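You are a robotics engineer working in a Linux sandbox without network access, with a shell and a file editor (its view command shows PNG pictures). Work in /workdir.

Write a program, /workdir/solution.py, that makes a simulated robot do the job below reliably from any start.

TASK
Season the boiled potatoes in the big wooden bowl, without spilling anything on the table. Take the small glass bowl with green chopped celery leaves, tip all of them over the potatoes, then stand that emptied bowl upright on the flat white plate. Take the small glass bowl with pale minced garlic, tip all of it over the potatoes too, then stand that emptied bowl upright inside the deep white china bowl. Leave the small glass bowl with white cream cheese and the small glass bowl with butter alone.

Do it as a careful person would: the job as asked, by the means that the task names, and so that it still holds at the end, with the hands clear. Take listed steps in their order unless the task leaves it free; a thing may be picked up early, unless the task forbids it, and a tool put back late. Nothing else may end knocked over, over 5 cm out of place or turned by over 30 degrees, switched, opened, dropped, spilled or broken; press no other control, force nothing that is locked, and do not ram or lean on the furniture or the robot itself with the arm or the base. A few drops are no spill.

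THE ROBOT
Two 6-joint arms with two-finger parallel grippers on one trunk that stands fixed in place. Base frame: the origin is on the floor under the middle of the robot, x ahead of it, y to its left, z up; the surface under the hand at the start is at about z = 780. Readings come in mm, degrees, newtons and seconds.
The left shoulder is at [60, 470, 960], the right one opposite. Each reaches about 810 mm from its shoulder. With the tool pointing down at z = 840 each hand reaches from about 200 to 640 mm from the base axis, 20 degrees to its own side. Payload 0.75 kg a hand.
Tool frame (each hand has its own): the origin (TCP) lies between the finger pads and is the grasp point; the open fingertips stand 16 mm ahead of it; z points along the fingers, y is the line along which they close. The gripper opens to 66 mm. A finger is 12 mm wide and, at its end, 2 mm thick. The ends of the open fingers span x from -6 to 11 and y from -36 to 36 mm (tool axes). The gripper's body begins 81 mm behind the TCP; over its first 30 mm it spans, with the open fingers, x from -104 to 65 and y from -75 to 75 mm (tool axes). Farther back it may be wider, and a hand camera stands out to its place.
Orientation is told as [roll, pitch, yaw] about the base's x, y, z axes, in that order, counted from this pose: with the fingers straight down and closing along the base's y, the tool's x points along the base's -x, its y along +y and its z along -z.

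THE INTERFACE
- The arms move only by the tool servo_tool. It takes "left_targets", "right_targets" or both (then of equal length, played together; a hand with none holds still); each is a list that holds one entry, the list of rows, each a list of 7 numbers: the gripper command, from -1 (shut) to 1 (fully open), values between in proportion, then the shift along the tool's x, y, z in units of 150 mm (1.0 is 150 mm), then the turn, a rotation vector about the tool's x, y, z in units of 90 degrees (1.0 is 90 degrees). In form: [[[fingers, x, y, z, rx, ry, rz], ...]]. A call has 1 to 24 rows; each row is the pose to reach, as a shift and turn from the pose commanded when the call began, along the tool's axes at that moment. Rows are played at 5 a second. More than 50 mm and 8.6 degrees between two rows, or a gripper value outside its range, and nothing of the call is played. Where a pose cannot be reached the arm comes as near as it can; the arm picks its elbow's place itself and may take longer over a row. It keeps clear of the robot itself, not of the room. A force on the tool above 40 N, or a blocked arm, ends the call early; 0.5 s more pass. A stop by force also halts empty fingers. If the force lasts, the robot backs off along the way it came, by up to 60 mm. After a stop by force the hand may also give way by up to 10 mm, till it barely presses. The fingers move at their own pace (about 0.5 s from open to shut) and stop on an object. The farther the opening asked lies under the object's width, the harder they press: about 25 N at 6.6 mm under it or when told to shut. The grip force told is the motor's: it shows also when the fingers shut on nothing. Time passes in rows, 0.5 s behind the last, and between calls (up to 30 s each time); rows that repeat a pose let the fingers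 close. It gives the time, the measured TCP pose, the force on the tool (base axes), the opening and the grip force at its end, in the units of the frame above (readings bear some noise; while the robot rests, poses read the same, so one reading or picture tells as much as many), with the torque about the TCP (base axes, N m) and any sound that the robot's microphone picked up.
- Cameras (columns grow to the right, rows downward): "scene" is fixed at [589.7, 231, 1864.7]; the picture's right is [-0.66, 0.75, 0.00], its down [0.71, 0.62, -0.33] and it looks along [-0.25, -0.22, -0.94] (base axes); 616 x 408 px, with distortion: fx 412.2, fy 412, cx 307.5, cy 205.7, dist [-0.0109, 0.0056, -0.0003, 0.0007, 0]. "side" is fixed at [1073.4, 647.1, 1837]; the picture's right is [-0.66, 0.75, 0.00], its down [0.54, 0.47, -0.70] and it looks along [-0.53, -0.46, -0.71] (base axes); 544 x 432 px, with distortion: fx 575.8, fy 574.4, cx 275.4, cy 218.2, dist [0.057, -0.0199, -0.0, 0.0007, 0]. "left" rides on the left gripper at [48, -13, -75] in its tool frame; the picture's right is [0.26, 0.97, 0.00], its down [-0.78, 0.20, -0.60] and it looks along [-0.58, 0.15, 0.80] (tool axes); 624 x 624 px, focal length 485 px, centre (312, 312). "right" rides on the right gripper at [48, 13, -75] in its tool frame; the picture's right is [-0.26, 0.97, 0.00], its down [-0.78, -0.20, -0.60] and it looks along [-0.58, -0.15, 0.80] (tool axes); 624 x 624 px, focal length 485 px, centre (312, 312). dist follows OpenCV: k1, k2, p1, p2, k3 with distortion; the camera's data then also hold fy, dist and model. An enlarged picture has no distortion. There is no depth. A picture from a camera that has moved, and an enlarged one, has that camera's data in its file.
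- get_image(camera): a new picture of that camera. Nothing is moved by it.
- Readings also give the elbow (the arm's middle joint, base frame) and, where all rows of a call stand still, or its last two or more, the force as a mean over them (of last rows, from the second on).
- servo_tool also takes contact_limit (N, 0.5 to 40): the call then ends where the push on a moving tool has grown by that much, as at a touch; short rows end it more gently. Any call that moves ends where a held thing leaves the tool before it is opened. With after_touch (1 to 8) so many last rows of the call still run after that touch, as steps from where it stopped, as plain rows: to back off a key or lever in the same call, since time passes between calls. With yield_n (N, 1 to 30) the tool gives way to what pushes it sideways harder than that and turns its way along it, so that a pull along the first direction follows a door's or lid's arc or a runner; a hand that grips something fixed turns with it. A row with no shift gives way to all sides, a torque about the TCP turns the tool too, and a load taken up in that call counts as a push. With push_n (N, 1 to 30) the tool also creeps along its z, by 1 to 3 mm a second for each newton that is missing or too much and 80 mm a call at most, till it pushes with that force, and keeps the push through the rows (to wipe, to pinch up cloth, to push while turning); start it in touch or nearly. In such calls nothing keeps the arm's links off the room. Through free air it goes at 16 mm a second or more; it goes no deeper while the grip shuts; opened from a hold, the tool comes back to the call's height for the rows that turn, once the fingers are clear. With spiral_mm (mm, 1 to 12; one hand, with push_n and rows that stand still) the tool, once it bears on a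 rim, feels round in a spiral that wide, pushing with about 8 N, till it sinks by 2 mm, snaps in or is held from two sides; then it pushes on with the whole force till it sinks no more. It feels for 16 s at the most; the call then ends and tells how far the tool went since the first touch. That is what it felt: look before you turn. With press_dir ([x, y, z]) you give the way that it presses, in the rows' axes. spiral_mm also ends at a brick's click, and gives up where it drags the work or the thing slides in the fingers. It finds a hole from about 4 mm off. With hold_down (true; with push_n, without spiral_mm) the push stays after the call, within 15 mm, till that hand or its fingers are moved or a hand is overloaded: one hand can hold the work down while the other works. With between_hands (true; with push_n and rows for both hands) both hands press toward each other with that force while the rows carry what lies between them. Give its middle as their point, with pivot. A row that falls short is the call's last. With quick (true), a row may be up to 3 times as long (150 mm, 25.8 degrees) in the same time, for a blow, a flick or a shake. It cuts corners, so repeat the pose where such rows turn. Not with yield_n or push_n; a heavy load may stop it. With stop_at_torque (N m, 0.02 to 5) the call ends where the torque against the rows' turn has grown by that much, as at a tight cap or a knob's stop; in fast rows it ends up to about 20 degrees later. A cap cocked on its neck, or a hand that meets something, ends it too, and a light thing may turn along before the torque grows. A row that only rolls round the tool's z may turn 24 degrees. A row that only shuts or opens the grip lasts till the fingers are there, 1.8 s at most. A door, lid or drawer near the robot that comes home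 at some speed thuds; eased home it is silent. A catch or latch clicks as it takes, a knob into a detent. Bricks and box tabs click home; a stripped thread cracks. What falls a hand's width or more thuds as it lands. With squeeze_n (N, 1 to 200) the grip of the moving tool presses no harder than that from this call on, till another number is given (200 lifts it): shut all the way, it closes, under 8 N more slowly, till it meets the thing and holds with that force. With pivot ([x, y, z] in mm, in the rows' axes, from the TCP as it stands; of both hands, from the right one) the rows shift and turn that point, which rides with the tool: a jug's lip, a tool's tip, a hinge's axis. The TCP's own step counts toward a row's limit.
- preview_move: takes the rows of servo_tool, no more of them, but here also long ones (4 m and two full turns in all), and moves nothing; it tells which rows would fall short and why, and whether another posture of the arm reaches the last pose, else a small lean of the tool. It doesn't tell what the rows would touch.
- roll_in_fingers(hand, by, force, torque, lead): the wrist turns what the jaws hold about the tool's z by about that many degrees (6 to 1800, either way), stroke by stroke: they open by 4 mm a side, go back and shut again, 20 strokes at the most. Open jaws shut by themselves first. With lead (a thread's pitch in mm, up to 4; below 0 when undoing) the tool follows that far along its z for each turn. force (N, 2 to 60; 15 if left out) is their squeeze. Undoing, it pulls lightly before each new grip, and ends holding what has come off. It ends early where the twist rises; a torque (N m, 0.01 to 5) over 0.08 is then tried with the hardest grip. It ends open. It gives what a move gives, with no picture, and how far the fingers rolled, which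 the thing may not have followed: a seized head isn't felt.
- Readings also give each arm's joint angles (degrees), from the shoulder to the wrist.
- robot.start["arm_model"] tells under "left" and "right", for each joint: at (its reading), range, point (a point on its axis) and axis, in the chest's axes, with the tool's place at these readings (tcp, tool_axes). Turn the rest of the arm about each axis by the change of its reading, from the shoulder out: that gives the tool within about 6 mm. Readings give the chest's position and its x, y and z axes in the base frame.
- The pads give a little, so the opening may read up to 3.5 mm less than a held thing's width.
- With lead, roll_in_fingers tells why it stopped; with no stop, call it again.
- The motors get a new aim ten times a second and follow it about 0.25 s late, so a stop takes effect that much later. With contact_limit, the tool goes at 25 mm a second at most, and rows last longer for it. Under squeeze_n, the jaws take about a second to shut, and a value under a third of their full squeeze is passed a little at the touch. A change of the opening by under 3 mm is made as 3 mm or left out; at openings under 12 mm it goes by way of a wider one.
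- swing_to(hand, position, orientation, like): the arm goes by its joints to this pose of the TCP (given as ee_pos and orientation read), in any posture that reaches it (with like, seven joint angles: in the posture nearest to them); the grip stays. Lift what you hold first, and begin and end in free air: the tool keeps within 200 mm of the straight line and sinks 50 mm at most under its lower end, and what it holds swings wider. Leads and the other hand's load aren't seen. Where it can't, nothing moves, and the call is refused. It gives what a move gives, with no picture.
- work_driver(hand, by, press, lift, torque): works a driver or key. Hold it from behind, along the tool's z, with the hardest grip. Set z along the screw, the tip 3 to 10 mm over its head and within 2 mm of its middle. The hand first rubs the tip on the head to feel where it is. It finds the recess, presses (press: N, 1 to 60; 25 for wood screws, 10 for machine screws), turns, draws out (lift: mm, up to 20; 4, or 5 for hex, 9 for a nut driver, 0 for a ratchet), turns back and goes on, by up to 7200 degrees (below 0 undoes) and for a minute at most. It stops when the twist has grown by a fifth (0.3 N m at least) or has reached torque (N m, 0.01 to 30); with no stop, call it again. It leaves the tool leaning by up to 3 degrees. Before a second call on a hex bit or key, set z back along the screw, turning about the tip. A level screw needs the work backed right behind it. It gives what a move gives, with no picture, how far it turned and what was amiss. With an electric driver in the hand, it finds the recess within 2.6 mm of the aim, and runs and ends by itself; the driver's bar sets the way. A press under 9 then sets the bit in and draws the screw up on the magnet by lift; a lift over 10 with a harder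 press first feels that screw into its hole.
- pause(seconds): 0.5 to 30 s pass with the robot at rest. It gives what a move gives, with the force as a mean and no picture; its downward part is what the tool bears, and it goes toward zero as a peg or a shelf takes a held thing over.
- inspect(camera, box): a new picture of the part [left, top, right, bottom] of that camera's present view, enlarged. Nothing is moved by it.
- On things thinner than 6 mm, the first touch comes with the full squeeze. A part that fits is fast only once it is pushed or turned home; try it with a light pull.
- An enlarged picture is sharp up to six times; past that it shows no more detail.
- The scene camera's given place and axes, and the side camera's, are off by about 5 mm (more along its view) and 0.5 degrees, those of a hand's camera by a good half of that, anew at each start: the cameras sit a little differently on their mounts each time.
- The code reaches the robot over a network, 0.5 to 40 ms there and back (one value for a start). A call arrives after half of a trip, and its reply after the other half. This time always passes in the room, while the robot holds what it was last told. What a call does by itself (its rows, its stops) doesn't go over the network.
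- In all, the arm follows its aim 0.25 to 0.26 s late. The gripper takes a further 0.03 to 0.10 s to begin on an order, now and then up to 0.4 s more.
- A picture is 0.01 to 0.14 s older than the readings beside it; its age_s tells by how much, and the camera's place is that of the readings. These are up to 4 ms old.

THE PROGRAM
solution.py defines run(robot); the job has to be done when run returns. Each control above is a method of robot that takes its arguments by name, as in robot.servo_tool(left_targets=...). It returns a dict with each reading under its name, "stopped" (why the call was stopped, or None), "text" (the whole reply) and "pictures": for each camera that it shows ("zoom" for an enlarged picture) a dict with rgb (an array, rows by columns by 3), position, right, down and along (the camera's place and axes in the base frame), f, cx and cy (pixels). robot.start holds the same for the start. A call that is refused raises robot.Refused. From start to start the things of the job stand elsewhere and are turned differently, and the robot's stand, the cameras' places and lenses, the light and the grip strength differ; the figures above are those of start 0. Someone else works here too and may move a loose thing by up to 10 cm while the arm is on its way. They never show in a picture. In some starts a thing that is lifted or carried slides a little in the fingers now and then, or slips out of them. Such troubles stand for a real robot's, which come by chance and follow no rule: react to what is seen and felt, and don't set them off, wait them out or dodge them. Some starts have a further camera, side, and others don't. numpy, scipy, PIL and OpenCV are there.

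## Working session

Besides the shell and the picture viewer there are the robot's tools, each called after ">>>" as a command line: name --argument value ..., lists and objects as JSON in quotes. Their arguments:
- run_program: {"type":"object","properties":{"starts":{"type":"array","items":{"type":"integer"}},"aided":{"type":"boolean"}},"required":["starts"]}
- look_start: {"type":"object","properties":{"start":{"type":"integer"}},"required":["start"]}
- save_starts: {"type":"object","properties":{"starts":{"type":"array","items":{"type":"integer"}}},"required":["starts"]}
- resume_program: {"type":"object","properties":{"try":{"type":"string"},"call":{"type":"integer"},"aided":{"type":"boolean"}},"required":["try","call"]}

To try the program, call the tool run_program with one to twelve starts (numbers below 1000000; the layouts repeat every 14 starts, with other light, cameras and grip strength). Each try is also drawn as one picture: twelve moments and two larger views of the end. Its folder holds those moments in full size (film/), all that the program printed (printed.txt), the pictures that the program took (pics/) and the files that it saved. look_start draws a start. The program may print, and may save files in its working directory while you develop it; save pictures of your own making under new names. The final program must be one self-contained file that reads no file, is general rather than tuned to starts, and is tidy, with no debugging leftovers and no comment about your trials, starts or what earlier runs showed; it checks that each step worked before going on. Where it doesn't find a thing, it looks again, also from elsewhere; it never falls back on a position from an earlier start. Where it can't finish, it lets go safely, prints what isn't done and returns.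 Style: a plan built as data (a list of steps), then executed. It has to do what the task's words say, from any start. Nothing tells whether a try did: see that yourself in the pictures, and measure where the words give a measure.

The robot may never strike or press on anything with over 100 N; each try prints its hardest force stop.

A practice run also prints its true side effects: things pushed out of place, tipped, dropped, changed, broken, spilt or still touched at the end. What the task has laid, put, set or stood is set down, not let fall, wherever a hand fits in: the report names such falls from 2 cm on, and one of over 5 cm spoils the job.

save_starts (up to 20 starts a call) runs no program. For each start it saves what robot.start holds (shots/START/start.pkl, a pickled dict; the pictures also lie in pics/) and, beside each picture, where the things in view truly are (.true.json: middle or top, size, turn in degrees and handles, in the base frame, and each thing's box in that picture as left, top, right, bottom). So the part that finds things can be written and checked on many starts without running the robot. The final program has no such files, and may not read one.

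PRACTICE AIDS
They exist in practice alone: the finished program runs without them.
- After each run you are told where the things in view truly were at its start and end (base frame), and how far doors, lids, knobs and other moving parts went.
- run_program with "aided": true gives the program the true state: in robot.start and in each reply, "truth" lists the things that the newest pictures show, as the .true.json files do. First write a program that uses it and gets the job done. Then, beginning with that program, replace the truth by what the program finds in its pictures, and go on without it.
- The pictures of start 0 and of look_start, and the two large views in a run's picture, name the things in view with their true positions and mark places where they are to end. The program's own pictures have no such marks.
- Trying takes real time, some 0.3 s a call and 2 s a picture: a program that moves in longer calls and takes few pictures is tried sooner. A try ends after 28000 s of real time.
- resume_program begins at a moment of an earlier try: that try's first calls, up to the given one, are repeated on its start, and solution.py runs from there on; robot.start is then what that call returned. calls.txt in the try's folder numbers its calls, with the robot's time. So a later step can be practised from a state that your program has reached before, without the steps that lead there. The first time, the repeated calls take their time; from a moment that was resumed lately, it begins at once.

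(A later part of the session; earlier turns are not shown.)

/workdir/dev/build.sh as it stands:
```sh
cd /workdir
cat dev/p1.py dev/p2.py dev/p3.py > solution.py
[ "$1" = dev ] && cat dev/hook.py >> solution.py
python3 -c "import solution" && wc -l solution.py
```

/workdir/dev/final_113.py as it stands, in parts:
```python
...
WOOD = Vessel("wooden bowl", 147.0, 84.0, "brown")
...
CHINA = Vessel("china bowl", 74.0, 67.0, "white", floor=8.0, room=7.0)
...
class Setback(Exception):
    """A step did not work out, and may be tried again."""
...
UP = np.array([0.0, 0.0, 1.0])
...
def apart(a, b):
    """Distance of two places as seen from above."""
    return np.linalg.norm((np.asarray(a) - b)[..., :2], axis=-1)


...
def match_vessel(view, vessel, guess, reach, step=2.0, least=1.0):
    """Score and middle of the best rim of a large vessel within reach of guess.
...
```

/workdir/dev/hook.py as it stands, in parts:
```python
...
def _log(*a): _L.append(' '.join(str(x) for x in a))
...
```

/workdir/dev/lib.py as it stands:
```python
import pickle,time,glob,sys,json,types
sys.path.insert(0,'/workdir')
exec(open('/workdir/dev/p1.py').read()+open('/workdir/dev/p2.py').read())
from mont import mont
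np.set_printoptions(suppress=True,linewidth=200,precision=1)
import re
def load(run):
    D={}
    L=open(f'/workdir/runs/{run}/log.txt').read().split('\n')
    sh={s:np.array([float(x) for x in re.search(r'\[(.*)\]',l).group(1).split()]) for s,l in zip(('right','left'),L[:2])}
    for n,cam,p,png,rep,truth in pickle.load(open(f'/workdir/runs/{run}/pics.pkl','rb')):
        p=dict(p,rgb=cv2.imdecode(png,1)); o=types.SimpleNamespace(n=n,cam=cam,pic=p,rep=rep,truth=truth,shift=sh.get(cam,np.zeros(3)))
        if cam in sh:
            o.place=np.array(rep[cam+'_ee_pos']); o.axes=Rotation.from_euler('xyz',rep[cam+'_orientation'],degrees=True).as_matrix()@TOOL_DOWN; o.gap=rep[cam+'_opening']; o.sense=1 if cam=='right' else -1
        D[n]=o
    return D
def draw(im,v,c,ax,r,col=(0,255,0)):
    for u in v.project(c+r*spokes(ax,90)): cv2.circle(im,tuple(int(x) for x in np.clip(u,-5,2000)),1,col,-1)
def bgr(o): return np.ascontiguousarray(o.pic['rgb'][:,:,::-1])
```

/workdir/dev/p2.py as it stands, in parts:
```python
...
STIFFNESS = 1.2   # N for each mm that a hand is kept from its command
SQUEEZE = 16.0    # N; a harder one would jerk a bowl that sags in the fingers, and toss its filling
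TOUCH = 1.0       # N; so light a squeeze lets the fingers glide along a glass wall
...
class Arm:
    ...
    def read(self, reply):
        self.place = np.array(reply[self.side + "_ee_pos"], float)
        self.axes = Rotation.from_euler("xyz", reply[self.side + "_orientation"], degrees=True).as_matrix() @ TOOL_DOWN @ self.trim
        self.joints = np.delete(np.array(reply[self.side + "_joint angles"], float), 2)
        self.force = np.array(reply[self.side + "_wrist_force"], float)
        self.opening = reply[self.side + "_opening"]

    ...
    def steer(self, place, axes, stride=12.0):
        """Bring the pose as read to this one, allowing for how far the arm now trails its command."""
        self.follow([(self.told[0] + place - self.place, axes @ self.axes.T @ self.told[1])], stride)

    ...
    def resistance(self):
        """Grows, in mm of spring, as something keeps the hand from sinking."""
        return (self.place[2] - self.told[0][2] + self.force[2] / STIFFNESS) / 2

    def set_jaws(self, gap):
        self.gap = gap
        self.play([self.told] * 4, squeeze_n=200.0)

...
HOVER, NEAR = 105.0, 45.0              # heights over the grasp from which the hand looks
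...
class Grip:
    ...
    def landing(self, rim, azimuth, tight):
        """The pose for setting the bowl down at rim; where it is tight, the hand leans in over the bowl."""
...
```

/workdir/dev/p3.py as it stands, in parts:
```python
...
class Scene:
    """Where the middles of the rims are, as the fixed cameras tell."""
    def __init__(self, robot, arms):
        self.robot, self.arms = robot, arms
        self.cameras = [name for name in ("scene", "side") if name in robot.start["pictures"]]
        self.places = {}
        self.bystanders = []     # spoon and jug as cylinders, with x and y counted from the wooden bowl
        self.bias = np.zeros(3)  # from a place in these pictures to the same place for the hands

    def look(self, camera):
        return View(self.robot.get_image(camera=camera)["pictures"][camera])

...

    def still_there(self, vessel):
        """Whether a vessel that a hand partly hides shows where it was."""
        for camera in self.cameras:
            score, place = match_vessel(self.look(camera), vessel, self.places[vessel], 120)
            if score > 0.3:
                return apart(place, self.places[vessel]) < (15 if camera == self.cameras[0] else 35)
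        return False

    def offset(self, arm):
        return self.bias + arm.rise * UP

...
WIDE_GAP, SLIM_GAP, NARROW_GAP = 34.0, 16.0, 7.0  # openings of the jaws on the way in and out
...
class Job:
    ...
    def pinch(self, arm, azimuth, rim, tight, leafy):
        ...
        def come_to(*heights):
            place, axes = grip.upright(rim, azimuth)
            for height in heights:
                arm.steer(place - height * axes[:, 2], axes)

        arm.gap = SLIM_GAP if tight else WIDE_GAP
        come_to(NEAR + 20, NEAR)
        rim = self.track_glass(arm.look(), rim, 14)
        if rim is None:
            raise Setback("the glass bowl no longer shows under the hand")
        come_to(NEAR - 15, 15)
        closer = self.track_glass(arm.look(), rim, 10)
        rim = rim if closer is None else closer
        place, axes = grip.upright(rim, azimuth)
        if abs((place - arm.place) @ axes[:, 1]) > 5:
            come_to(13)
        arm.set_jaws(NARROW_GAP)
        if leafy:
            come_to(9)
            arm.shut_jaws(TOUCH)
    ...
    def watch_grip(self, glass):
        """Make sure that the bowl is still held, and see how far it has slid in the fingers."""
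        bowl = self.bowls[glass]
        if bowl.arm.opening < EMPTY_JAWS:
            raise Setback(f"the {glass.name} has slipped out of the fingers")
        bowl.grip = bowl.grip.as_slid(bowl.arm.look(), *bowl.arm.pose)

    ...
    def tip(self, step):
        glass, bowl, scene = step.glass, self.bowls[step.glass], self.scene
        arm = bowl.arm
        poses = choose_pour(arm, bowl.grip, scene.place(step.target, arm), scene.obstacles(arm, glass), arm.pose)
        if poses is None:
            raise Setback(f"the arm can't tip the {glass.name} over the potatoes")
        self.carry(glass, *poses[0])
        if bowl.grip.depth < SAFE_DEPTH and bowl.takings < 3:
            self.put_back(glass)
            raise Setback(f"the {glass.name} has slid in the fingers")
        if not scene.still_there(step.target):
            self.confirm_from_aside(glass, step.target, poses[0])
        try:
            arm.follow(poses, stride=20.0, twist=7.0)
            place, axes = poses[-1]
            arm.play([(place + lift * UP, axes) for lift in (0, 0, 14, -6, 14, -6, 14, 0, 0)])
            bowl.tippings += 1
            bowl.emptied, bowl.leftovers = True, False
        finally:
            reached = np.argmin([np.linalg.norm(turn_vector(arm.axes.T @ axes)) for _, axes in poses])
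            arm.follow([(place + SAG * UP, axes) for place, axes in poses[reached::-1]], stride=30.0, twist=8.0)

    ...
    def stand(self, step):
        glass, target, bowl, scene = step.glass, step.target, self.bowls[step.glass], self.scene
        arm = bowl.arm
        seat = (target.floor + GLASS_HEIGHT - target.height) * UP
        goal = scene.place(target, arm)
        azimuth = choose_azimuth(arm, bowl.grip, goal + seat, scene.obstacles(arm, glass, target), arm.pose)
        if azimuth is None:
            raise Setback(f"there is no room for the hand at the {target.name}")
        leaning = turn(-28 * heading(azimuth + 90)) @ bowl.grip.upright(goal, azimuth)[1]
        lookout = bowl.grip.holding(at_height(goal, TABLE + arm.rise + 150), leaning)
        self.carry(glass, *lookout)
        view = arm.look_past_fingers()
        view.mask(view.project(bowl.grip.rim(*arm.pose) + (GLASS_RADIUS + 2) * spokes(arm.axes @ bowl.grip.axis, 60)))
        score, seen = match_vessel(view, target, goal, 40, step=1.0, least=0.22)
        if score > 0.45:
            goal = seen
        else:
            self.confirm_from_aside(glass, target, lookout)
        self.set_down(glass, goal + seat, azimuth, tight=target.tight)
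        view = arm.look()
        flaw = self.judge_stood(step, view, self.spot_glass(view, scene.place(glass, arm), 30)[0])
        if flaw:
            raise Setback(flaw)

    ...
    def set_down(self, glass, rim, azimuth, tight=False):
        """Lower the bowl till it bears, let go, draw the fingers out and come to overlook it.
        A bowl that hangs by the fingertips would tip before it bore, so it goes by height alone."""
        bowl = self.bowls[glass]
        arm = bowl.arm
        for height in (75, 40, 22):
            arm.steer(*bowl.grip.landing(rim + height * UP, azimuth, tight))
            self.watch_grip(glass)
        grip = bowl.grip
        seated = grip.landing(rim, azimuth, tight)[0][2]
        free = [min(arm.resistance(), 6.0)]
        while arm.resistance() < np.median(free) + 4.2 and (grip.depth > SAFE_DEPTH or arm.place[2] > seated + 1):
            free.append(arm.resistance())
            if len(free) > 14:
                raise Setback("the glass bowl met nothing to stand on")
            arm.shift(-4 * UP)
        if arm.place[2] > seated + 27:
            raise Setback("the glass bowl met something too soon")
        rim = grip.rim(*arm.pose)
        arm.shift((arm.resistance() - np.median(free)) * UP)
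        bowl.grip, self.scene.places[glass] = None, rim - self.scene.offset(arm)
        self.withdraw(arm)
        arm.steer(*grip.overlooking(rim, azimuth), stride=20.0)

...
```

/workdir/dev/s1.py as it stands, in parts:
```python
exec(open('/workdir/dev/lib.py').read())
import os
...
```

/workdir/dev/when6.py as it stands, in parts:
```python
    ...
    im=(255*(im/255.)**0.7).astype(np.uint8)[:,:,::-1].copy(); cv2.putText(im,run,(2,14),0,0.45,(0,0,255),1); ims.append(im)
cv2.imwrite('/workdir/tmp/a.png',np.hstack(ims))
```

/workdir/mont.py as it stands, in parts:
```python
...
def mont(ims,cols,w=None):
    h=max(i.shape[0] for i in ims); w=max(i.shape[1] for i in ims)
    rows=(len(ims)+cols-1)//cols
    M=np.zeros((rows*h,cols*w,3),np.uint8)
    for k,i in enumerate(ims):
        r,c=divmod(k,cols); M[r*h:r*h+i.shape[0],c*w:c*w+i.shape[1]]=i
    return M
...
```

View /workdir/runs/114_start165/film.png

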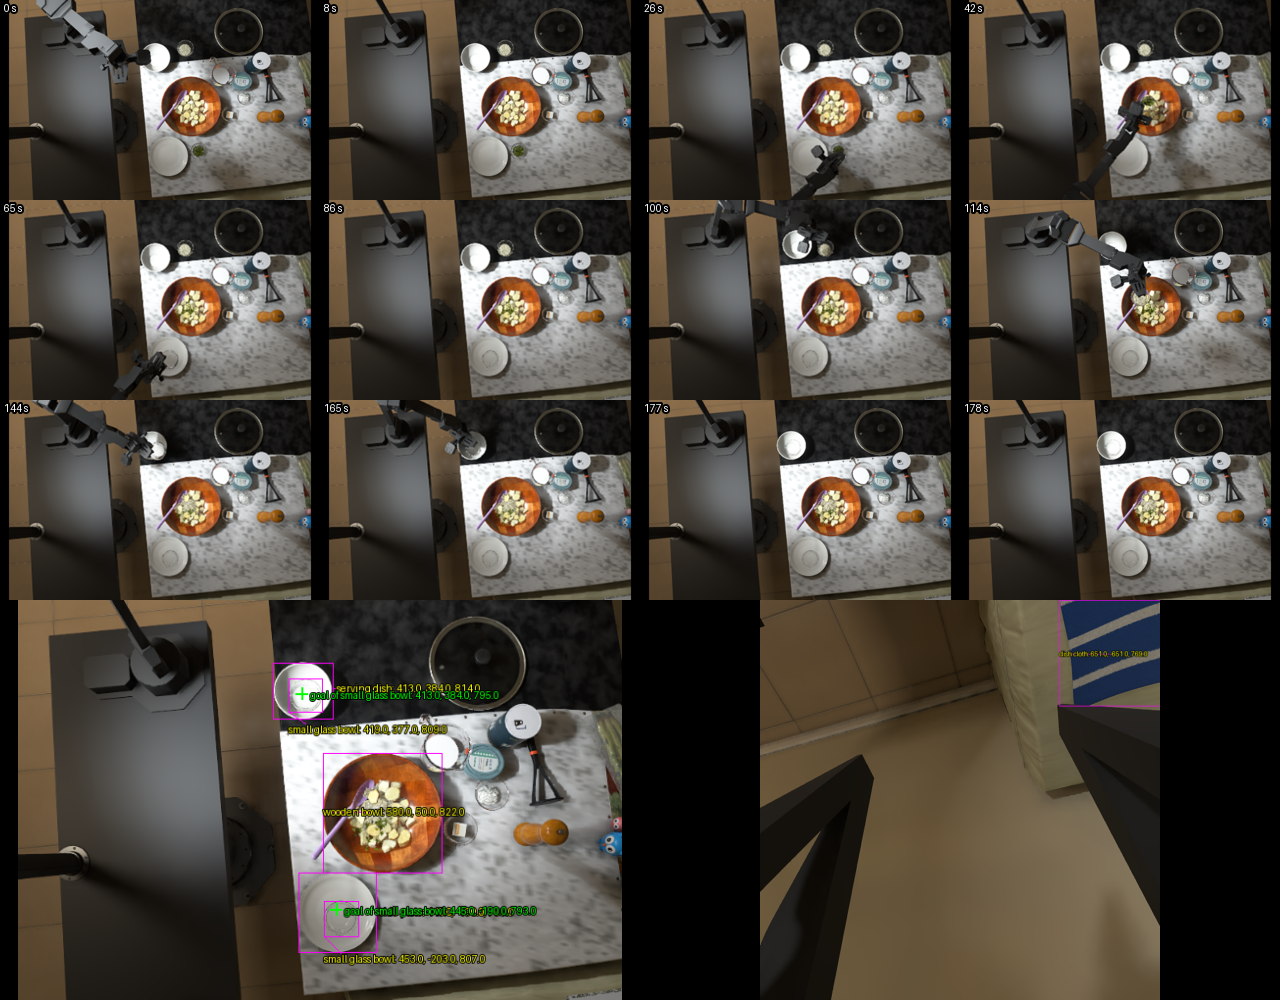

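```bash
cd /workdir; python3 - <<'E'
exec(open('/workdir/dev/lib.py').read())
ims=[]
for f in ['pics/067_scene','film/06_100s','pics/089_scene','pics/073_left','pics/077_left','pics/080_left']:
    im=cv2.imread(f'/workdir/runs/114_start165/{f}.png')
    if 'left' not in f: h,w=im.shape[:2]; im=im[0:int(h*0.65),int(w*0.3):int(w*0.3)+int(h*0.65)]
    im=cv2.resize(im,(520,520)); cv2.putText(im,f,(5,20),0,0.6,(0,255,255),2); ims.append(im)
cv2.imwrite('/workdir/tmp/a.png',mont(ims,3))
E
sh dev/build.sh dev
```

```text
1216 solution.py
```

View /workdir/tmp/a.png

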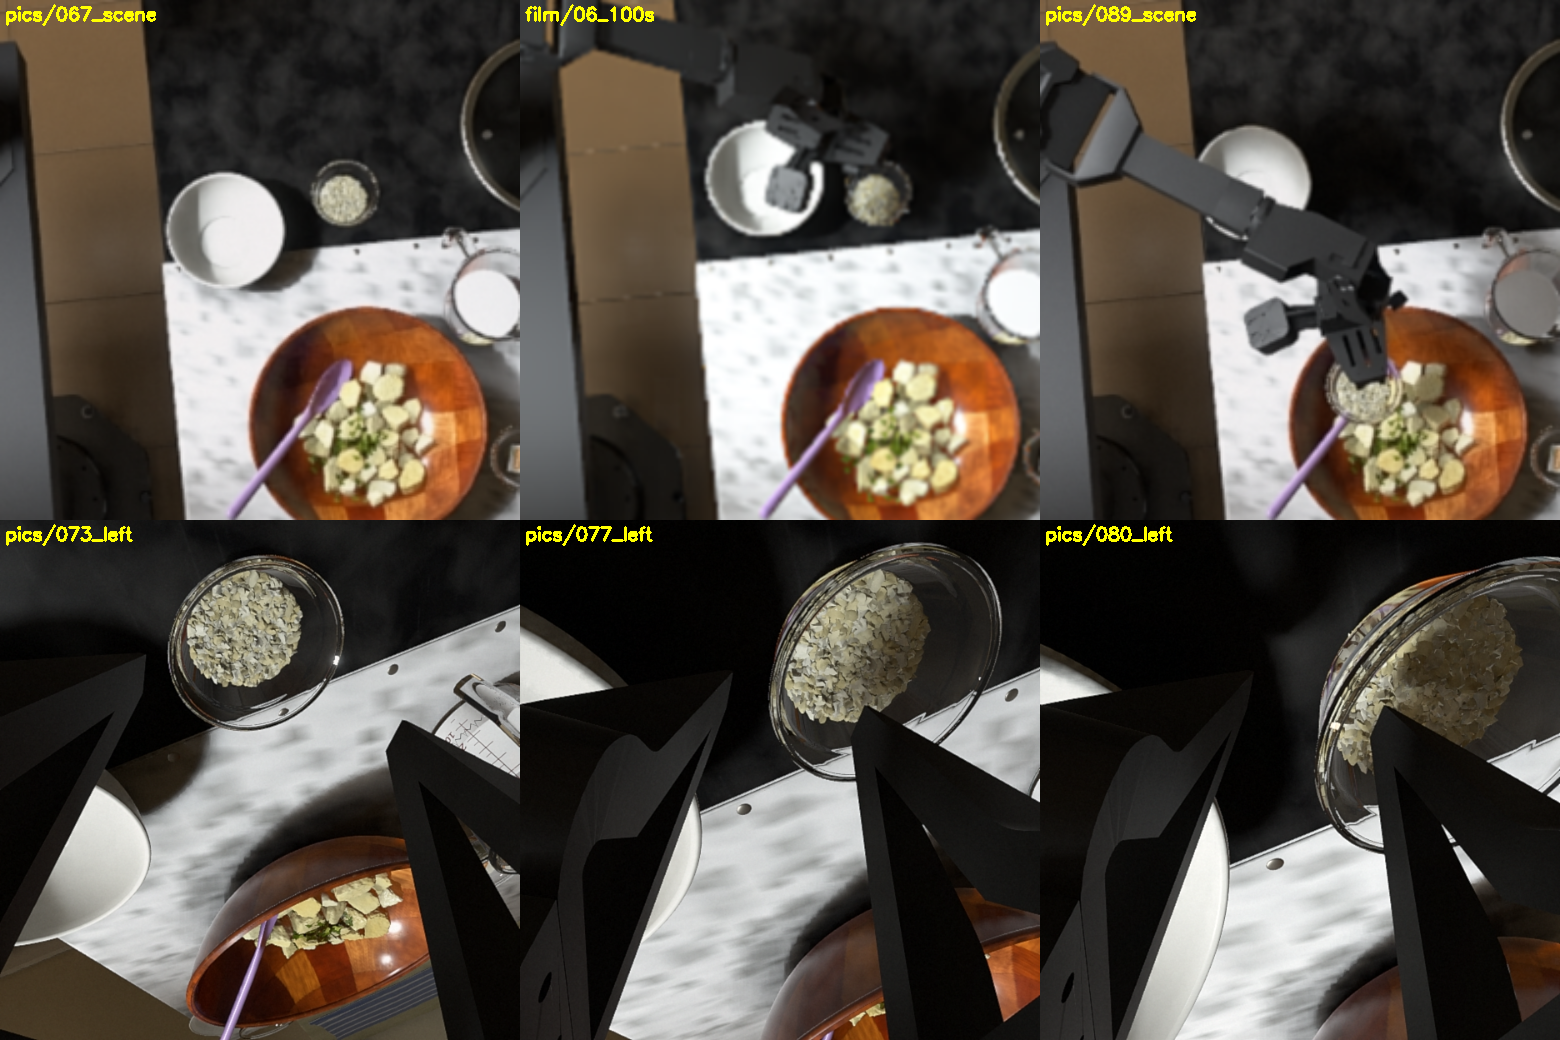

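>>> run_program --starts '[165]' --aided true

```text
start 165: the program ran to its end; ended at 182 s after 117 calls; force stops 0; side effects: serving dish was pushed out of place; picture: runs/115_start165/film.png
truly, at the start (base frame, mm): small glass bowl middle [600.0, -180.0, 801.0], turned -90.0 degrees; wooden bowl middle [580.0, 50.0, 822.0], turned -90.0 degrees; side plate middle [445.0, -190.0, 790.0], turned -90.0 degrees; small glass bowl middle [590.0, 359.0, 801.0], turned -176.0 degrees; serving dish middle [428.0, 317.0, 814.0], turned -56.0 degrees; serving spoon middle [484.0, 46.0, 845.0], turned -134.0 degrees; potato piece middle [507.0, 61.0, 798.0], turned -89.0 degrees; dish cloth middle [651.0, -651.0, 769.0], its own corners [[484.0, -523.0, 769.0], [521.0, -807.0, 769.0], [809.0, -775.0, 769.0], [771.0, -490.0, 770.0]], 100% lying open; potato piece middle [521.0, 75.0, 795.0], turned -89.0 degrees; potato piece middle [531.0, 48.0, 815.0], turned -97.0 degrees
truly, at the end (base frame, mm): small glass bowl middle [452.0, -202.0, 807.0], turned -77.0 degrees; wooden bowl middle [580.0, 50.0, 822.0], turned -90.0 degrees; side plate middle [445.0, -190.0, 790.0], turned -90.0 degrees; small glass bowl middle [416.0, 398.0, 809.0], turned -178.0 degrees; serving dish middle [410.0, 405.0, 814.0], turned -75.0 degrees; dish cloth middle [651.0, -651.0, 769.0], its own corners [[484.0, -523.0, 769.0], [521.0, -807.0, 769.0], [809.0, -775.0, 769.0], [771.0, -490.0, 770.0]], 100% lying open
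Trouble: the china bowl wasn't where it had been seen.
Both bowls are emptied over the potatoes and stand in their places.
```

```bash
cd /workdir; sed -n '/take the garlic/,/tip the garlic/p' runs/115_start165/log.txt | sed -E 's/woode\[[^ ]* //; s/get_image //; s/ plate\[[^ ]*//; s/\[ +/[/g; s/ +/ /g' | cut -c1-210; sed -n '/tip the garlic/,$p' runs/115_start165/log.txt | grep PIC | sed -E 's/.*(#[0-9]+).*(servi[^ ]*).*/\1 \2/' | tr '\n' ' '
```

```text
== take take the garlic bowl
 #53 r n33 [389.8 -657.1 1107.9] lag [-0.1 3.5 2. ] [-0.1 -0.1 0.4] F [-10.2 6.2 -8.3] gap 65.8 q [-30. 5. 75. 0. 100. 60.] res -2.5 t 92
 #54 PIC scene glass[452,-202,807]/0 glass[590,359,801]/0 servi[428,317,814]/0
 match_vessel wooden bowl guess [480. 20. 864.] 0.93 [579. 45. 864.]
 match_vessel milk jug guess [579. 45. 821.] 0.84 [757. 187. 821.]
 match_vessel white plate guess [480. 20. 799.] 0.73 [445. -195. 799.]
 match_vessel china bowl guess [480. 20. 847.] 0.90 [434. 312. 847.]
 #55 PIC scene glass[452,-202,807]/0 glass[590,359,801]/0 servi[428,317,814]/0
 #56 PIC inspect scene glass[452,-202,807]/0 glass[590,359,801]/0 servi[428,317,814]/0
 match_filling garlic bowl 0.56 [559. 350. 800.]
 #57 PIC inspect scene glass[452,-202,807]/0 glass[590,359,801]/0 servi[428,317,814]/0
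 match_filling garlic bowl 1.00 [594. 341. 800.]
 match_ring 0.81 [587.5 349.5 821. ]
 choose_azimuth 57.73
 #59 l n31 [569.3 398.2 927. ] lag [0.7 -0.3 2.6] [-0.8 0.1 0.3] F [-5.2 0.7 2.6] gap 65.9 q [5. 24. 84. 10. 57. -121.] res 2.4 t 101
 #60 PIC left glass[452,-202,807]/0 glass[590,359,801]/0 servi[428,317,814]/0
 match_fingers 0.83 [-3.6 4. -1.2]
 match_glass guess [586.3 355.4 821. ] 0.71 [588.1 363.2 825.1]
 fit_glass 0.96 [588.9 360.9 821. ] ax[-0.9 -1.5]
 #61 l n6 [537.8 385.8 863.4] lag [0.6 -1.4 -8.4] [-0.6 1. 0.1] F [17.5 -2.2 0.8] gap 33.6 q [8. 24. 97. 8. 44. -120.] res -3.9 t 104
 #62 l n1 [542.5 383.5 863.3] lag [0.2 -1.6 -0.3] [-0.4 0.1 -0.1] F [4.6 0.3 3.2] gap 34.0 q [8. 24. 98. 8. 42. -120.] res 1.2 t 104
 #63 PIC left glass[452,-202,807]/0 glass[590,359,801]/0 servi[448,402,814]/0
 match_glass guess [587.2 358.1 821.7] 0.38 [589.5 353.8 821.7]
 fit_glass 0.67 [587.3 356.1 822. ] ax[-1.1 0.5]
 #64 l n2 [549.7 379.9 852.7] lag [3.3 -1.2 11.3] [-0.7 -1.2 -0.2] F [-7.1 2.2 9.7] gap 32.8 q [8. 26. 97. 8. 40. -120.] res 9.7 t 106
 #65 l n3 [546.6 377. 819.3] lag [-0.5 -1.3 3.9] [-0.7 -0.4 -0.3] F [-8.1 2. 5.1] gap 33.5 q [9. 30. 97. 8. 38. -120.] res 4.1 t 107
 #66 PIC left glass[452,-202,807]/0 glass[590,359,801]/0 servi[447,402,828]/37
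 match_glass guess [587.3 356.1 822. ] 0.26 [585.8 358.2 822. ]
 fit_glass 0.27 [586.9 360.2 822.7] ax[0.5 1.4]
 #67 l n4 [546.5 376.1 817.1] lag [-0.6 -2.2 1.7] [-0.7 -0.1 0.3] F [-8.3 2.3 3.3] gap 7.1 q [9. 30. 97. 8. 38. -119.] res 2.2 t 108
 #68 l n1 [549. 378.1 816.8] lag [-3.7 -3.8 -0.4] [-0.5 0.6 -0. ] F [-15.4 1.3 4.5] gap 7.1 q [9. 30. 96. 8. 38. -120.] res 1.7 t 109
 #69 l n1 [553.4 378.7 813.6] lag [-3.9 -4. -0. ] [-0.4 0.6 -0.2] F [-16.6 2.1 3.4] gap 7.1 q [8. 31. 96. 8. 37. -120.] res 1.4 t 110
 #70 l n7 [555.6 379.2 814.3] lag [-1.7 -3.5 0.7] [-0.6 0.1 -0.2] F [-9.4 1. 4.5] gap 3.6 q [8. 31. 96. 9. 37. -121.] res 2.2 t 112
== tip tip the garlic over the potatoes
#72 servi[413,403,814]/0 #73 servi[413,403,814]/0 #81 servi[413,403,814]/0 #82 servi[413,403,814]/0 #84 servi[413,403,814]/0 #85 servi[413,403,814]/0 #87 servi[413,403,814]/0 #88 servi[413,403,814]/0 #90 servi[413,403,814]/0 #92 servi[413,403,814]/0 #94 servi[413,403,814]/0 #109 servi[410,405,814]/0 #112 servi[410,405,814]/0 #113 servi[410,405,814]/0 #114 servi[410,405,814]/0 #115 servi[410,405,814]/0 #116 servi[410,405,814]/0 #117 servi[410,405,814]/0 
```

```bash
cd /workdir; cat > dev/res2.py <<'E'
import re,glob,numpy as np
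P=[];S=[]
for f in sorted(glob.glob('runs/*/log.txt')):
    n=int(f.split('/')[1][:3])
    if n<63: continue
    sec='';seen=0
    for l in open(f):
        if l.startswith('=='): sec=l; seen=0; continue
        if 'PIC' in l and ('right' in l or 'left' in l): seen+=1
        m=re.match(r'\s+(#\d+) ([rl]) n(\d+) \[\s*([-\d.]+)\s+([-\d.]+)\s+([-\d.]+)\s*\].*gap ([\d.]+).*res ([-\d.]+)',l)
        if not m: continue
        k,z,gap,res=int(m[3]),float(m[6]),float(m[7]),float(m[8])
        if sec.startswith('== take') and seen in(1,2) and gap<40: P.append((res,f[5:17],m[1],z,gap))
        if sec.startswith('== stand') and gap<7 and 1<k<7 and z<910: S.append((res,f[5:17],m[1],z,gap))
for X in (P,S):
    print(len(X),np.percentile([x[0] for x in X],[50,90,99]).round(1),sorted(X)[::-1][:10])
E
python3 dev/res2.py
```

```text
591 [2.5 5.6 7.1] [(13.4, '064_start60/', '#97', 867.9, 34.7), (9.7, '115_start165', '#64', 852.7, 32.8), (8.3, '064_start60/', '#99', 846.6, 16.2), (7.7, '065_start60/', '#141', 849.5, 15.7), (7.4, '065_start74/', '#104', 834.5, 15.6), (7.2, '066_start88/', '#105', 834.5, 15.7), (7.1, '065_start60/', '#46', 869.0, 33.6), (6.9, '066_start60/', '#100', 832.5, 16.0), (6.8, '066_start77/', '#108', 832.4, 15.7), (6.8, '065_start68/', '#109', 837.8, 15.4)]
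379 [4.6 5.8 6.4] [(7.1, '065_start60/', '#117', 852.0, 3.1), (6.8, '077_start46/', '#35', 839.2, 2.9), (6.6, '064_start62/', '#36', 866.1, 3.0), (6.4, '066_start75/', '#34', 862.3, 2.5), (6.4, '066_start60/', '#118', 876.0, 3.1), (6.4, '065_start74/', '#34', 860.3, 2.9), (6.4, '065_start60/', '#116', 877.7, 3.1), (6.4, '064_start60/', '#75', 877.0, 2.5), (6.3, '064_start62/', '#37', 843.3, 3.0), (6.2, '077_start90/', '#36', 869.0, 2.3)]
```

```bash
cd /workdir; cp dev/p2.py dev/p2_113.py; cp dev/p3.py dev/p3_113.py; python3 - <<'E'
s=open('dev/p2.py').read()
old='''    def set_jaws(self, gap):'''
new='''    def expect_free_air(self):
        if self.resistance() > BLOCKED:
            raise Setback(f"something is in the {self.side} hand's way")

    def set_jaws(self, gap):'''
assert old in s; s=s.replace(old,new)
old='''SQUEEZE = 16.0 '''
new='''BLOCKED = 8.5     # resistance of a sinking hand that friction alone doesn't explain
SQUEEZE = 16.0 '''
assert old in s; s=s.replace(old,new)
open('dev/p2.py','w').write(s)

s=open('dev/p3.py').read()
old=s[s.index('    def still_there(self, vessel):'):s.index('    def offset(self, arm):')]
new='''    def glimpse(self, vessel):
        """Whether a vessel that a hand partly hides shows where it was ("there"), "elsewhere", or not at all ("hidden")."""
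        for camera in self.cameras:
            score, place = match_vessel(self.look(camera), vessel, self.places[vessel], 120)
            if score > 0.3:
                return "there" if apart(place, self.places[vessel]) < (15 if camera == self.cameras[0] else 35) else "elsewhere"
        return "hidden"

    def expect_unmoved(self, *vessels):
        """A last glimpse before a hand comes down beside these. It can mislead, so each vessel may raise two alarms only."""
        for vessel in vessels:
            if self.alarms.count(vessel) < 2 and self.glimpse(vessel) == "elsewhere":
                self.alarms.append(vessel)
                raise Setback(f"the {vessel.name} has been moved")

'''
s=s.replace(old,new)
s=s.replace('''        self.places = {}
''','''        self.places, self.alarms = {}, []
''')
s=s.replace('''if not scene.still_there(step.target):''','''if scene.glimpse(step.target) != "there":''')
old='''                arm.steer(place - height * axes[:, 2], axes)
'''
new='''                arm.steer(place - height * axes[:, 2], axes)
                if arm.gap > NARROW_GAP:
                    arm.expect_free_air()
'''
assert old in s; s=s.replace(old,new)
old='''        come_to(NEAR - 15, 15)
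'''
new='''        self.scene.expect_unmoved(CHINA, WOOD)
        come_to(NEAR - 15, 15)
'''
assert old in s; s=s.replace(old,new)
old='''        self.set_down(glass, goal + seat, azimuth, tight=target.tight)
'''
new='''        arm.steer(*bowl.grip.landing(goal + seat + 75 * UP, azimuth, target.tight))
        scene.expect_unmoved(target)
        self.set_down(glass, goal + seat, azimuth, target.tight)
'''
assert old in s; s=s.replace(old,new)
old='''        for height in (75, 40, 22):
            arm.steer(*bowl.grip.landing(rim + height * UP, azimuth, tight))
            self.watch_grip(glass)
        grip = bowl.grip
'''
new='''        for height in (58, 40, 22):
            arm.steer(*bowl.grip.landing(rim + height * UP, azimuth, tight))
            arm.expect_free_air()
            self.watch_grip(glass)
        grip = bowl.grip
'''
assert old in s; s=s.replace(old,new)
open('dev/p3.py','w').write(s)
E
cat >> dev/hook.py <<'E'
_gl=Scene.glimpse
def _gl2(self,v):
    r=_gl(self,v); _log('    GLIMPSE',v.name,r); return r
Scene.glimpse=_gl2
E
sh dev/build.sh dev
```

```text
1238 solution.py
```

>>> run_program --starts '[165,109,54,149,152,155,158,161]' --aided true

```text
start 165: the program ran to its end; ended at 174 s after 117 calls; force stops 0; side effects: none; picture: runs/116_start165/film.png
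truly, at the start (base frame, mm): small glass bowl middle [600.0, -180.0, 801.0], turned -90.0 degrees; wooden bowl middle [580.0, 50.0, 822.0], turned -90.0 degrees; side plate middle [445.0, -190.0, 790.0], turned -90.0 degrees; small glass bowl middle [590.0, 359.0, 801.0], turned -176.0 degrees; serving dish middle [428.0, 317.0, 814.0], turned -56.0 degrees; serving spoon middle [484.0, 46.0, 845.0], turned -134.0 degrees; potato piece middle [507.0, 61.0, 798.0], turned -89.0 degrees; dish cloth middle [651.0, -651.0, 769.0], its own corners [[484.0, -523.0, 769.0], [521.0, -807.0, 769.0], [809.0, -775.0, 769.0], [771.0, -490.0, 770.0]], 100% lying open; potato piece middle [521.0, 75.0, 795.0], turned -89.0 degrees; potato piece middle [531.0, 48.0, 815.0], turned -97.0 degrees
truly, at the end (base frame, mm): small glass bowl middle [452.0, -202.0, 807.0], turned -80.0 degrees; wooden bowl middle [580.0, 50.0, 822.0], turned -90.0 degrees; side plate middle [445.0, -190.0, 790.0], turned -90.0 degrees; small glass bowl middle [430.0, 312.0, 809.0], turned 168.0 degrees; serving dish middle [424.0, 319.0, 814.0], turned -55.0 degrees; dish cloth middle [651.0, -651.0, 769.0], its own corners [[484.0, -523.0, 769.0], [521.0, -807.0, 769.0], [809.0, -775.0, 769.0], [771.0, -490.0, 770.0]], 100% lying open
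Both bowls are emptied over the potatoes and stand in their places.

start 109: the program ran to its end; ended at 174 s after 118 calls; force stops 0; side effects: none; picture: runs/116_start109/film.png
truly, at the start (base frame, mm): small glass bowl middle [600.0, -180.0, 801.0], turned -90.0 degrees; wooden bowl middle [580.0, 50.0, 822.0], turned -90.0 degrees; side plate middle [445.0, -190.0, 790.0], turned -90.0 degrees; small glass bowl middle [590.0, 359.0, 801.0], turned -176.0 degrees; serving dish middle [428.0, 317.0, 814.0], turned -56.0 degrees; serving spoon middle [484.0, 46.0, 845.0], turned -134.0 degrees; potato piece middle [507.0, 61.0, 798.0], turned -89.0 degrees; potato piece middle [531.0, 48.0, 815.0], turned -97.0 degrees; potato piece middle [521.0, 75.0, 795.0], turned -89.0 degrees; potato piece middle [523.0, 31.0, 798.0], turned -93.0 degrees; potato piece middle [570.0, 95.0, 814.0], turned -86.0 degrees; potato piece middle [552.0, 74.0, 797.0], turned -91.0 degrees; potato piece middle [563.0, 50.0, 811.0], turned -85.0 degrees; potato piece middle [537.0, -9.0, 800.0], turned -90.0 degrees; potato piece middle [559.0, 10.0, 814.0], turned -89.0 degrees; potato piece middle [548.0, 29.0, 794.0], turned -89.0 degrees
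truly, at the end (base frame, mm): small glass bowl middle [451.0, -200.0, 807.0], turned -80.0 degrees; wooden bowl middle [580.0, 50.0, 822.0], turned -90.0 degrees; side plate middle [445.0, -190.0, 790.0], turned -90.0 degrees; small glass bowl middle [428.0, 312.0, 809.0], turned 169.0 degrees; serving dish middle [423.0, 319.0, 814.0], turned -56.0 degrees; dish cloth middle [651.0, -651.0, 769.0], its own corners [[484.0, -523.0, 769.0], [521.0, -807.0, 769.0], [809.0, -775.0, 769.0], [771.0, -490.0, 770.0]], 100% lying open; teaspoon middle [670.0, 750.0, 787.0], turned -78.0 degrees
truly, parts that move: kitchen scale tare button slides from 0 (shut) to 2 (open) mm: -0 at the start, -0 to -0 on the way, -0 at the end
Both bowls are emptied over the potatoes and stand in their places.

start 54: the program ran to its end; ended at 175 s after 114 calls; force stops 0; side effects: none; picture: runs/116_start54/film.png
truly, at the start (base frame, mm): small glass bowl middle [550.0, -230.0, 801.0], turned -90.0 degrees; wooden bowl middle [530.0, 0.0, 822.0], turned -90.0 degrees; side plate middle [395.0, -240.0, 790.0], turned -90.0 degrees; small glass bowl middle [540.0, 230.0, 801.0], turned -90.0 degrees; serving dish middle [402.0, 280.0, 814.0], turned -88.0 degrees; serving spoon middle [434.0, -4.0, 845.0], turned -134.0 degrees; potato piece middle [457.0, 11.0, 798.0], turned -89.0 degrees; potato piece middle [471.0, 25.0, 795.0], turned -89.0 degrees; potato piece middle [481.0, -2.0, 815.0], turned -97.0 degrees; potato piece middle [520.0, 45.0, 814.0], turned -86.0 degrees; potato piece middle [473.0, -19.0, 798.0], turned -93.0 degrees; potato piece middle [502.0, 24.0, 797.0], turned -91.0 degrees; potato piece middle [513.0, 0.0, 811.0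], turned -85.0 degrees; potato piece middle [509.0, -40.0, 814.0], turned -89.0 degrees; potato piece middle [534.0, 22.0, 809.0], turned -97.0 degrees; potato piece middle [498.0, -21.0, 794.0], turned -89.0 degrees
truly, at the end (base frame, mm): small glass bowl middle [393.0, -245.0, 807.0], turned -68.0 degrees; wooden bowl middle [530.0, 0.0, 822.0], turned -90.0 degrees; side plate middle [395.0, -240.0, 790.0], turned -90.0 degrees; small glass bowl middle [393.0, 285.0, 809.0], turned -69.0 degrees; serving dish middle [391.0, 289.0, 814.0], turned -89.0 degrees; teaspoon middle [620.0, 700.0, 787.0], turned -78.0 degrees; dish cloth middle [601.0, -701.0, 769.0], its own corners [[434.0, -573.0, 769.0], [471.0, -857.0, 769.0], [759.0, -825.0, 769.0], [721.0, -540.0, 770.0]], 100% lying open
truly, parts that move: kitchen scale tare button slides from 0 (shut) to 2 (open) mm: -0 at the start, -0 to -0 on the way, -0 at the end; salt spout flap turns from 0 (shut) to 55 (open) degrees: -0 at the start, -0 to -0 on the way, -0 at the end
Both bowls are emptied over the potatoes and stand in their places.

start 149: the program ran to its end; ended at 177 s after 116 calls; force stops 0; side effects: none; picture: runs/116_start149/film.png
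truly, at the start (base frame, mm): small glass bowl middle [550.0, -230.0, 801.0], turned -90.0 degrees; wooden bowl middle [530.0, 0.0, 822.0], turned -90.0 degrees; side plate middle [395.0, -240.0, 790.0], turned -90.0 degrees; small glass bowl middle [530.0, 257.0, 801.0], turned 130.0 degrees; serving dish middle [380.0, 240.0, 814.0], turned -90.0 degrees; serving spoon middle [434.0, -4.0, 845.0], turned -134.0 degrees; potato piece middle [457.0, 11.0, 798.0], turned -89.0 degrees; potato piece middle [481.0, -3.0, 815.0], turned -97.0 degrees; potato piece middle [487.0, -60.0, 800.0], turned -90.0 degrees; potato piece middle [472.0, -20.0, 798.0], turned -93.0 degrees; potato piece middle [471.0, 25.0, 795.0], turned -89.0 degrees; potato piece middle [509.0, -40.0, 814.0], turned -89.0 degrees; potato piece middle [504.0, -75.0, 801.0], turned -92.0 degrees; potato piece middle [494.0, -38.0, 794.0], turned -98.0 degrees; potato piece middle [520.0, 45.0, 814.0], turned -86.0 degrees; potato piece middle [498.0, -22.0, 794.0], turned -89.0 degrees
truly, at the end (base frame, mm): small glass bowl middle [390.0, -243.0, 807.0], turned -66.0 degrees; wooden bowl middle [530.0, 0.0, 822.0], turned -90.0 degrees; side plate middle [395.0, -240.0, 790.0], turned -90.0 degrees; small glass bowl middle [374.0, 238.0, 809.0], turned 116.0 degrees; serving dish middle [374.0, 246.0, 814.0], turned -90.0 degrees; teaspoon middle [620.0, 700.0, 787.0], turned -78.0 degrees; dish cloth middle [601.0, -701.0, 769.0], its own corners [[434.0, -573.0, 769.0], [471.0, -858.0, 769.0], [759.0, -825.0, 769.0], [721.0, -540.0, 770.0]], 100% lying open
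truly, parts that move: kitchen scale tare button slides from 0 (shut) to 2 (open) mm: -0 at the start, -0 to -0 on the way, -0 at the end; salt spout flap turns from 0 (shut) to 55 (open) degrees: -0 at the start, -0 to -0 on the way, -0 at the end
Both bowls are emptied over the potatoes and stand in their places.

start 152: the program ran to its end; ended at 172 s after 113 calls; force stops 0; side effects: none; picture: runs/116_start152/film.png
truly, at the start (base frame, mm): small glass bowl middle [550.0, -230.0, 801.0], turned -90.0 degrees; wooden bowl middle [530.0, 0.0, 822.0], turned -90.0 degrees; side plate middle [395.0, -240.0, 790.0], turned -90.0 degrees; small glass bowl middle [540.0, 230.0, 801.0], turned -90.0 degrees; serving dish middle [402.0, 280.0, 814.0], turned -88.0 degrees; serving spoon middle [434.0, -4.0, 845.0], turned -134.0 degrees; potato piece middle [457.0, 11.0, 798.0], turned -89.0 degrees; potato piece middle [471.0, 25.0, 795.0], turned -89.0 degrees; potato piece middle [481.0, -2.0, 815.0], turned -97.0 degrees; potato piece middle [520.0, 45.0, 814.0], turned -86.0 degrees; potato piece middle [502.0, 24.0, 797.0], turned -91.0 degrees; potato piece middle [473.0, -19.0, 798.0], turned -93.0 degrees; potato piece middle [513.0, 0.0, 811.0], turned -85.0 degrees; potato piece middle [528.0, 42.0, 796.0], turned -89.0 degrees; potato piece middle [551.0, 69.0, 803.0], turned -92.0 degrees; potato piece middle [534.0, 22.0, 809.0], turned -97.0 degrees
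truly, at the end (base frame, mm): small glass bowl middle [399.0, -244.0, 807.0], turned -59.0 degrees; wooden bowl middle [530.0, 0.0, 822.0], turned -90.0 degrees; side plate middle [395.0, -240.0, 790.0], turned -90.0 degrees; small glass bowl middle [393.0, 289.0, 809.0], turned -70.0 degrees; serving dish middle [389.0, 291.0, 814.0], turned -89.0 degrees; dish cloth middle [601.0, -701.0, 769.0], its own corners [[434.0, -573.0, 769.0], [471.0, -857.0, 769.0], [759.0, -825.0, 769.0], [721.0, -540.0, 770.0]], 100% lying open; teaspoon middle [620.0, 700.0, 787.0], turned -78.0 degrees
truly, parts that move: kitchen scale tare button slides from 0 (shut) to 2 (open) mm: -0 at the start, -0 to -0 on the way, -0 at the end; salt spout flap turns from 0 (shut) to 55 (open) degrees: -0 at the start, -0 to -0 on the way, -0 at the end
Both bowls are emptied over the potatoes and stand in their places.

start 155: the program ran to its end; ended at 183 s after 114 calls; force stops 0; side effects: none; picture: runs/116_start155/film.png
truly, at the start (base frame, mm): small glass bowl middle [500.0, -230.0, 801.0], turned -90.0 degrees; wooden bowl middle [480.0, 0.0, 822.0], turned -90.0 degrees; side plate middle [345.0, -240.0, 790.0], turned -90.0 degrees; small glass bowl middle [490.0, 230.0, 801.0], turned -90.0 degrees; serving dish middle [330.0, 312.0, 814.0], turned -25.0 degrees; serving spoon middle [384.0, -4.0, 845.0], turned -134.0 degrees; potato piece middle [431.0, -3.0, 815.0], turned -97.0 degrees; potato piece middle [407.0, 11.0, 798.0], turned -89.0 degrees; potato piece middle [437.0, -60.0, 800.0], turned -90.0 degrees; potato piece middle [422.0, -20.0, 798.0], turned -93.0 degrees; potato piece middle [459.0, -40.0, 814.0], turned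 -89.0 degrees; potato piece middle [454.0, -75.0, 801.0], turned -92.0 degrees; potato piece middle [421.0, 25.0, 795.0], turned -89.0 degrees; potato piece middle [444.0, -38.0, 794.0], turned -98.0 degrees; potato piece middle [463.0, 0.0, 811.0], turned -85.0 degrees; potato piece middle [481.0, -61.0, 814.0], turned -83.0 degrees
truly, at the end (base frame, mm): small glass bowl middle [343.0, -239.0, 807.0], turned -57.0 degrees; wooden bowl middle [480.0, 0.0, 822.0], turned -90.0 degrees; side plate middle [345.0, -240.0, 790.0], turned -90.0 degrees; small glass bowl middle [331.0, 330.0, 809.0], turned -71.0 degrees; serving dish middle [327.0, 326.0, 814.0], turned -20.0 degrees; teaspoon middle [570.0, 700.0, 787.0], turned -78.0 degrees; dish cloth middle [551.0, -701.0, 769.0], its own corners [[384.0, -573.0, 769.0], [421.0, -858.0, 769.0], [709.0, -825.0, 769.0], [671.0, -540.0, 770.0]], 100% lying open; kitchen scale tare button middle [679.0, 635.0, 799.0], slid to -0.0 (shut 0.0, open 2.0)
truly, parts that move: kitchen scale tare button slides from 0 (shut) to 2 (open) mm: -0 at the start, -0 to -0 on the way, -0 at the end; salt spout flap turns from 0 (shut) to 55 (open) degrees: -0 at the start, -0 to -0 on the way, -0 at the end
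Both bowls are emptied over the potatoes and stand in their places.

start 158: the program ran to its end; ended at 178 s after 113 calls; force stops 0; side effects: none; picture: runs/116_start158/film.png
truly, at the start (base frame, mm): small glass bowl middle [500.0, -230.0, 801.0], turned -90.0 degrees; wooden bowl middle [480.0, 0.0, 822.0], turned -90.0 degrees; side plate middle [345.0, -240.0, 790.0], turned -90.0 degrees; small glass bowl middle [477.0, 334.0, 801.0], turned -55.0 degrees; serving dish middle [307.0, 306.0, 814.0], turned 73.0 degrees; serving spoon middle [384.0, -4.0, 845.0], turned -134.0 degrees; potato piece middle [437.0, -60.0, 800.0], turned -90.0 degrees; potato piece middle [431.0, -3.0, 815.0], turned -97.0 degrees; potato piece middle [422.0, -20.0, 798.0], turned -93.0 degrees; potato piece middle [407.0, 11.0, 798.0], turned -89.0 degrees; potato piece middle [459.0, -40.0, 814.0], turned -89.0 degrees; potato piece middle [454.0, -75.0, 801.0], turned -92.0 degrees; potato piece middle [470.0, 45.0, 814.0], turned -86.0 degrees; potato piece middle [444.0, -38.0, 794.0], turned -98.0 degrees; potato piece middle [421.0, 25.0, 795.0], turned -89.0 degrees; potato piece middle [481.0, -61.0, 814.0], turned -83.0 degrees
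truly, at the end (base frame, mm): small glass bowl middle [351.0, -249.0, 807.0], turned -55.0 degrees; wooden bowl middle [480.0, 0.0, 822.0], turned -90.0 degrees; side plate middle [345.0, -240.0, 790.0], turned -90.0 degrees; small glass bowl middle [295.0, 305.0, 809.0], turned -19.0 degrees; serving dish middle [300.0, 305.0, 814.0], turned 70.0 degrees; dish cloth middle [551.0, -701.0, 769.0], its own corners [[384.0, -573.0, 769.0], [421.0, -858.0, 769.0], [709.0, -825.0, 769.0], [671.0, -540.0, 770.0]], 100% lying open
truly, parts that move: salt spout flap turns from 0 (shut) to 55 (open) degrees: -0 at the start, -0 to -0 on the way, -0 at the end
Both bowls are emptied over the potatoes and stand in their places.

start 161: the program ran to its end; ended at 169 s after 113 calls; force stops 0; side effects: none; picture: runs/116_start161/film.png
truly, at the start (base frame, mm): small glass bowl middle [600.0, -230.0, 801.0], turned -90.0 degrees; wooden bowl middle [580.0, 0.0, 822.0], turned -90.0 degrees; side plate middle [445.0, -240.0, 790.0], turned -90.0 degrees; small glass bowl middle [588.0, 363.0, 801.0], turned -141.0 degrees; serving dish middle [407.0, 279.0, 814.0], turned -162.0 degrees; serving spoon middle [484.0, -4.0, 845.0], turned -134.0 degrees; potato piece middle [507.0, 11.0, 798.0], turned -89.0 degrees; potato piece middle [521.0, 25.0, 795.0], turned -89.0 degrees; potato piece middle [531.0, -2.0, 815.0], turned -97.0 degrees; potato piece middle [523.0, -19.0, 798.0], turned -93.0 degrees; potato piece middle [570.0, 45.0, 814.0], turned -86.0 degrees; potato piece middle [552.0, 24.0, 797.0], turned -91.0 degrees; potato piece middle [563.0, 0.0, 811.0], turned -85.0 degrees; potato piece middle [548.0, -21.0,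 794.0], turned -89.0 degrees; potato piece middle [559.0, -40.0, 814.0], turned -89.0 degrees
truly, at the end (base frame, mm): small glass bowl middle [436.0, -250.0, 807.0], turned -82.0 degrees; wooden bowl middle [580.0, 0.0, 822.0], turned -90.0 degrees; side plate middle [445.0, -240.0, 790.0], turned -90.0 degrees; small glass bowl middle [409.0, 261.0, 811.0], turned -154.0 degrees; serving dish middle [409.0, 274.0, 814.0], turned -156.0 degrees; teaspoon middle [670.0, 700.0, 787.0], turned -78.0 degrees; dish cloth middle [651.0, -701.0, 769.0], its own corners [[484.0, -573.0, 769.0], [521.0, -857.0, 769.0], [809.0, -825.0, 769.0], [771.0, -540.0, 770.0]], 100% lying open
truly, parts that move: kitchen scale tare button slides from 0 (shut) to 2 (open) mm: -0 at the start, -0 to -0 on the way, -0 at the end
Both bowls are emptied over the potatoes and stand in their places.
```

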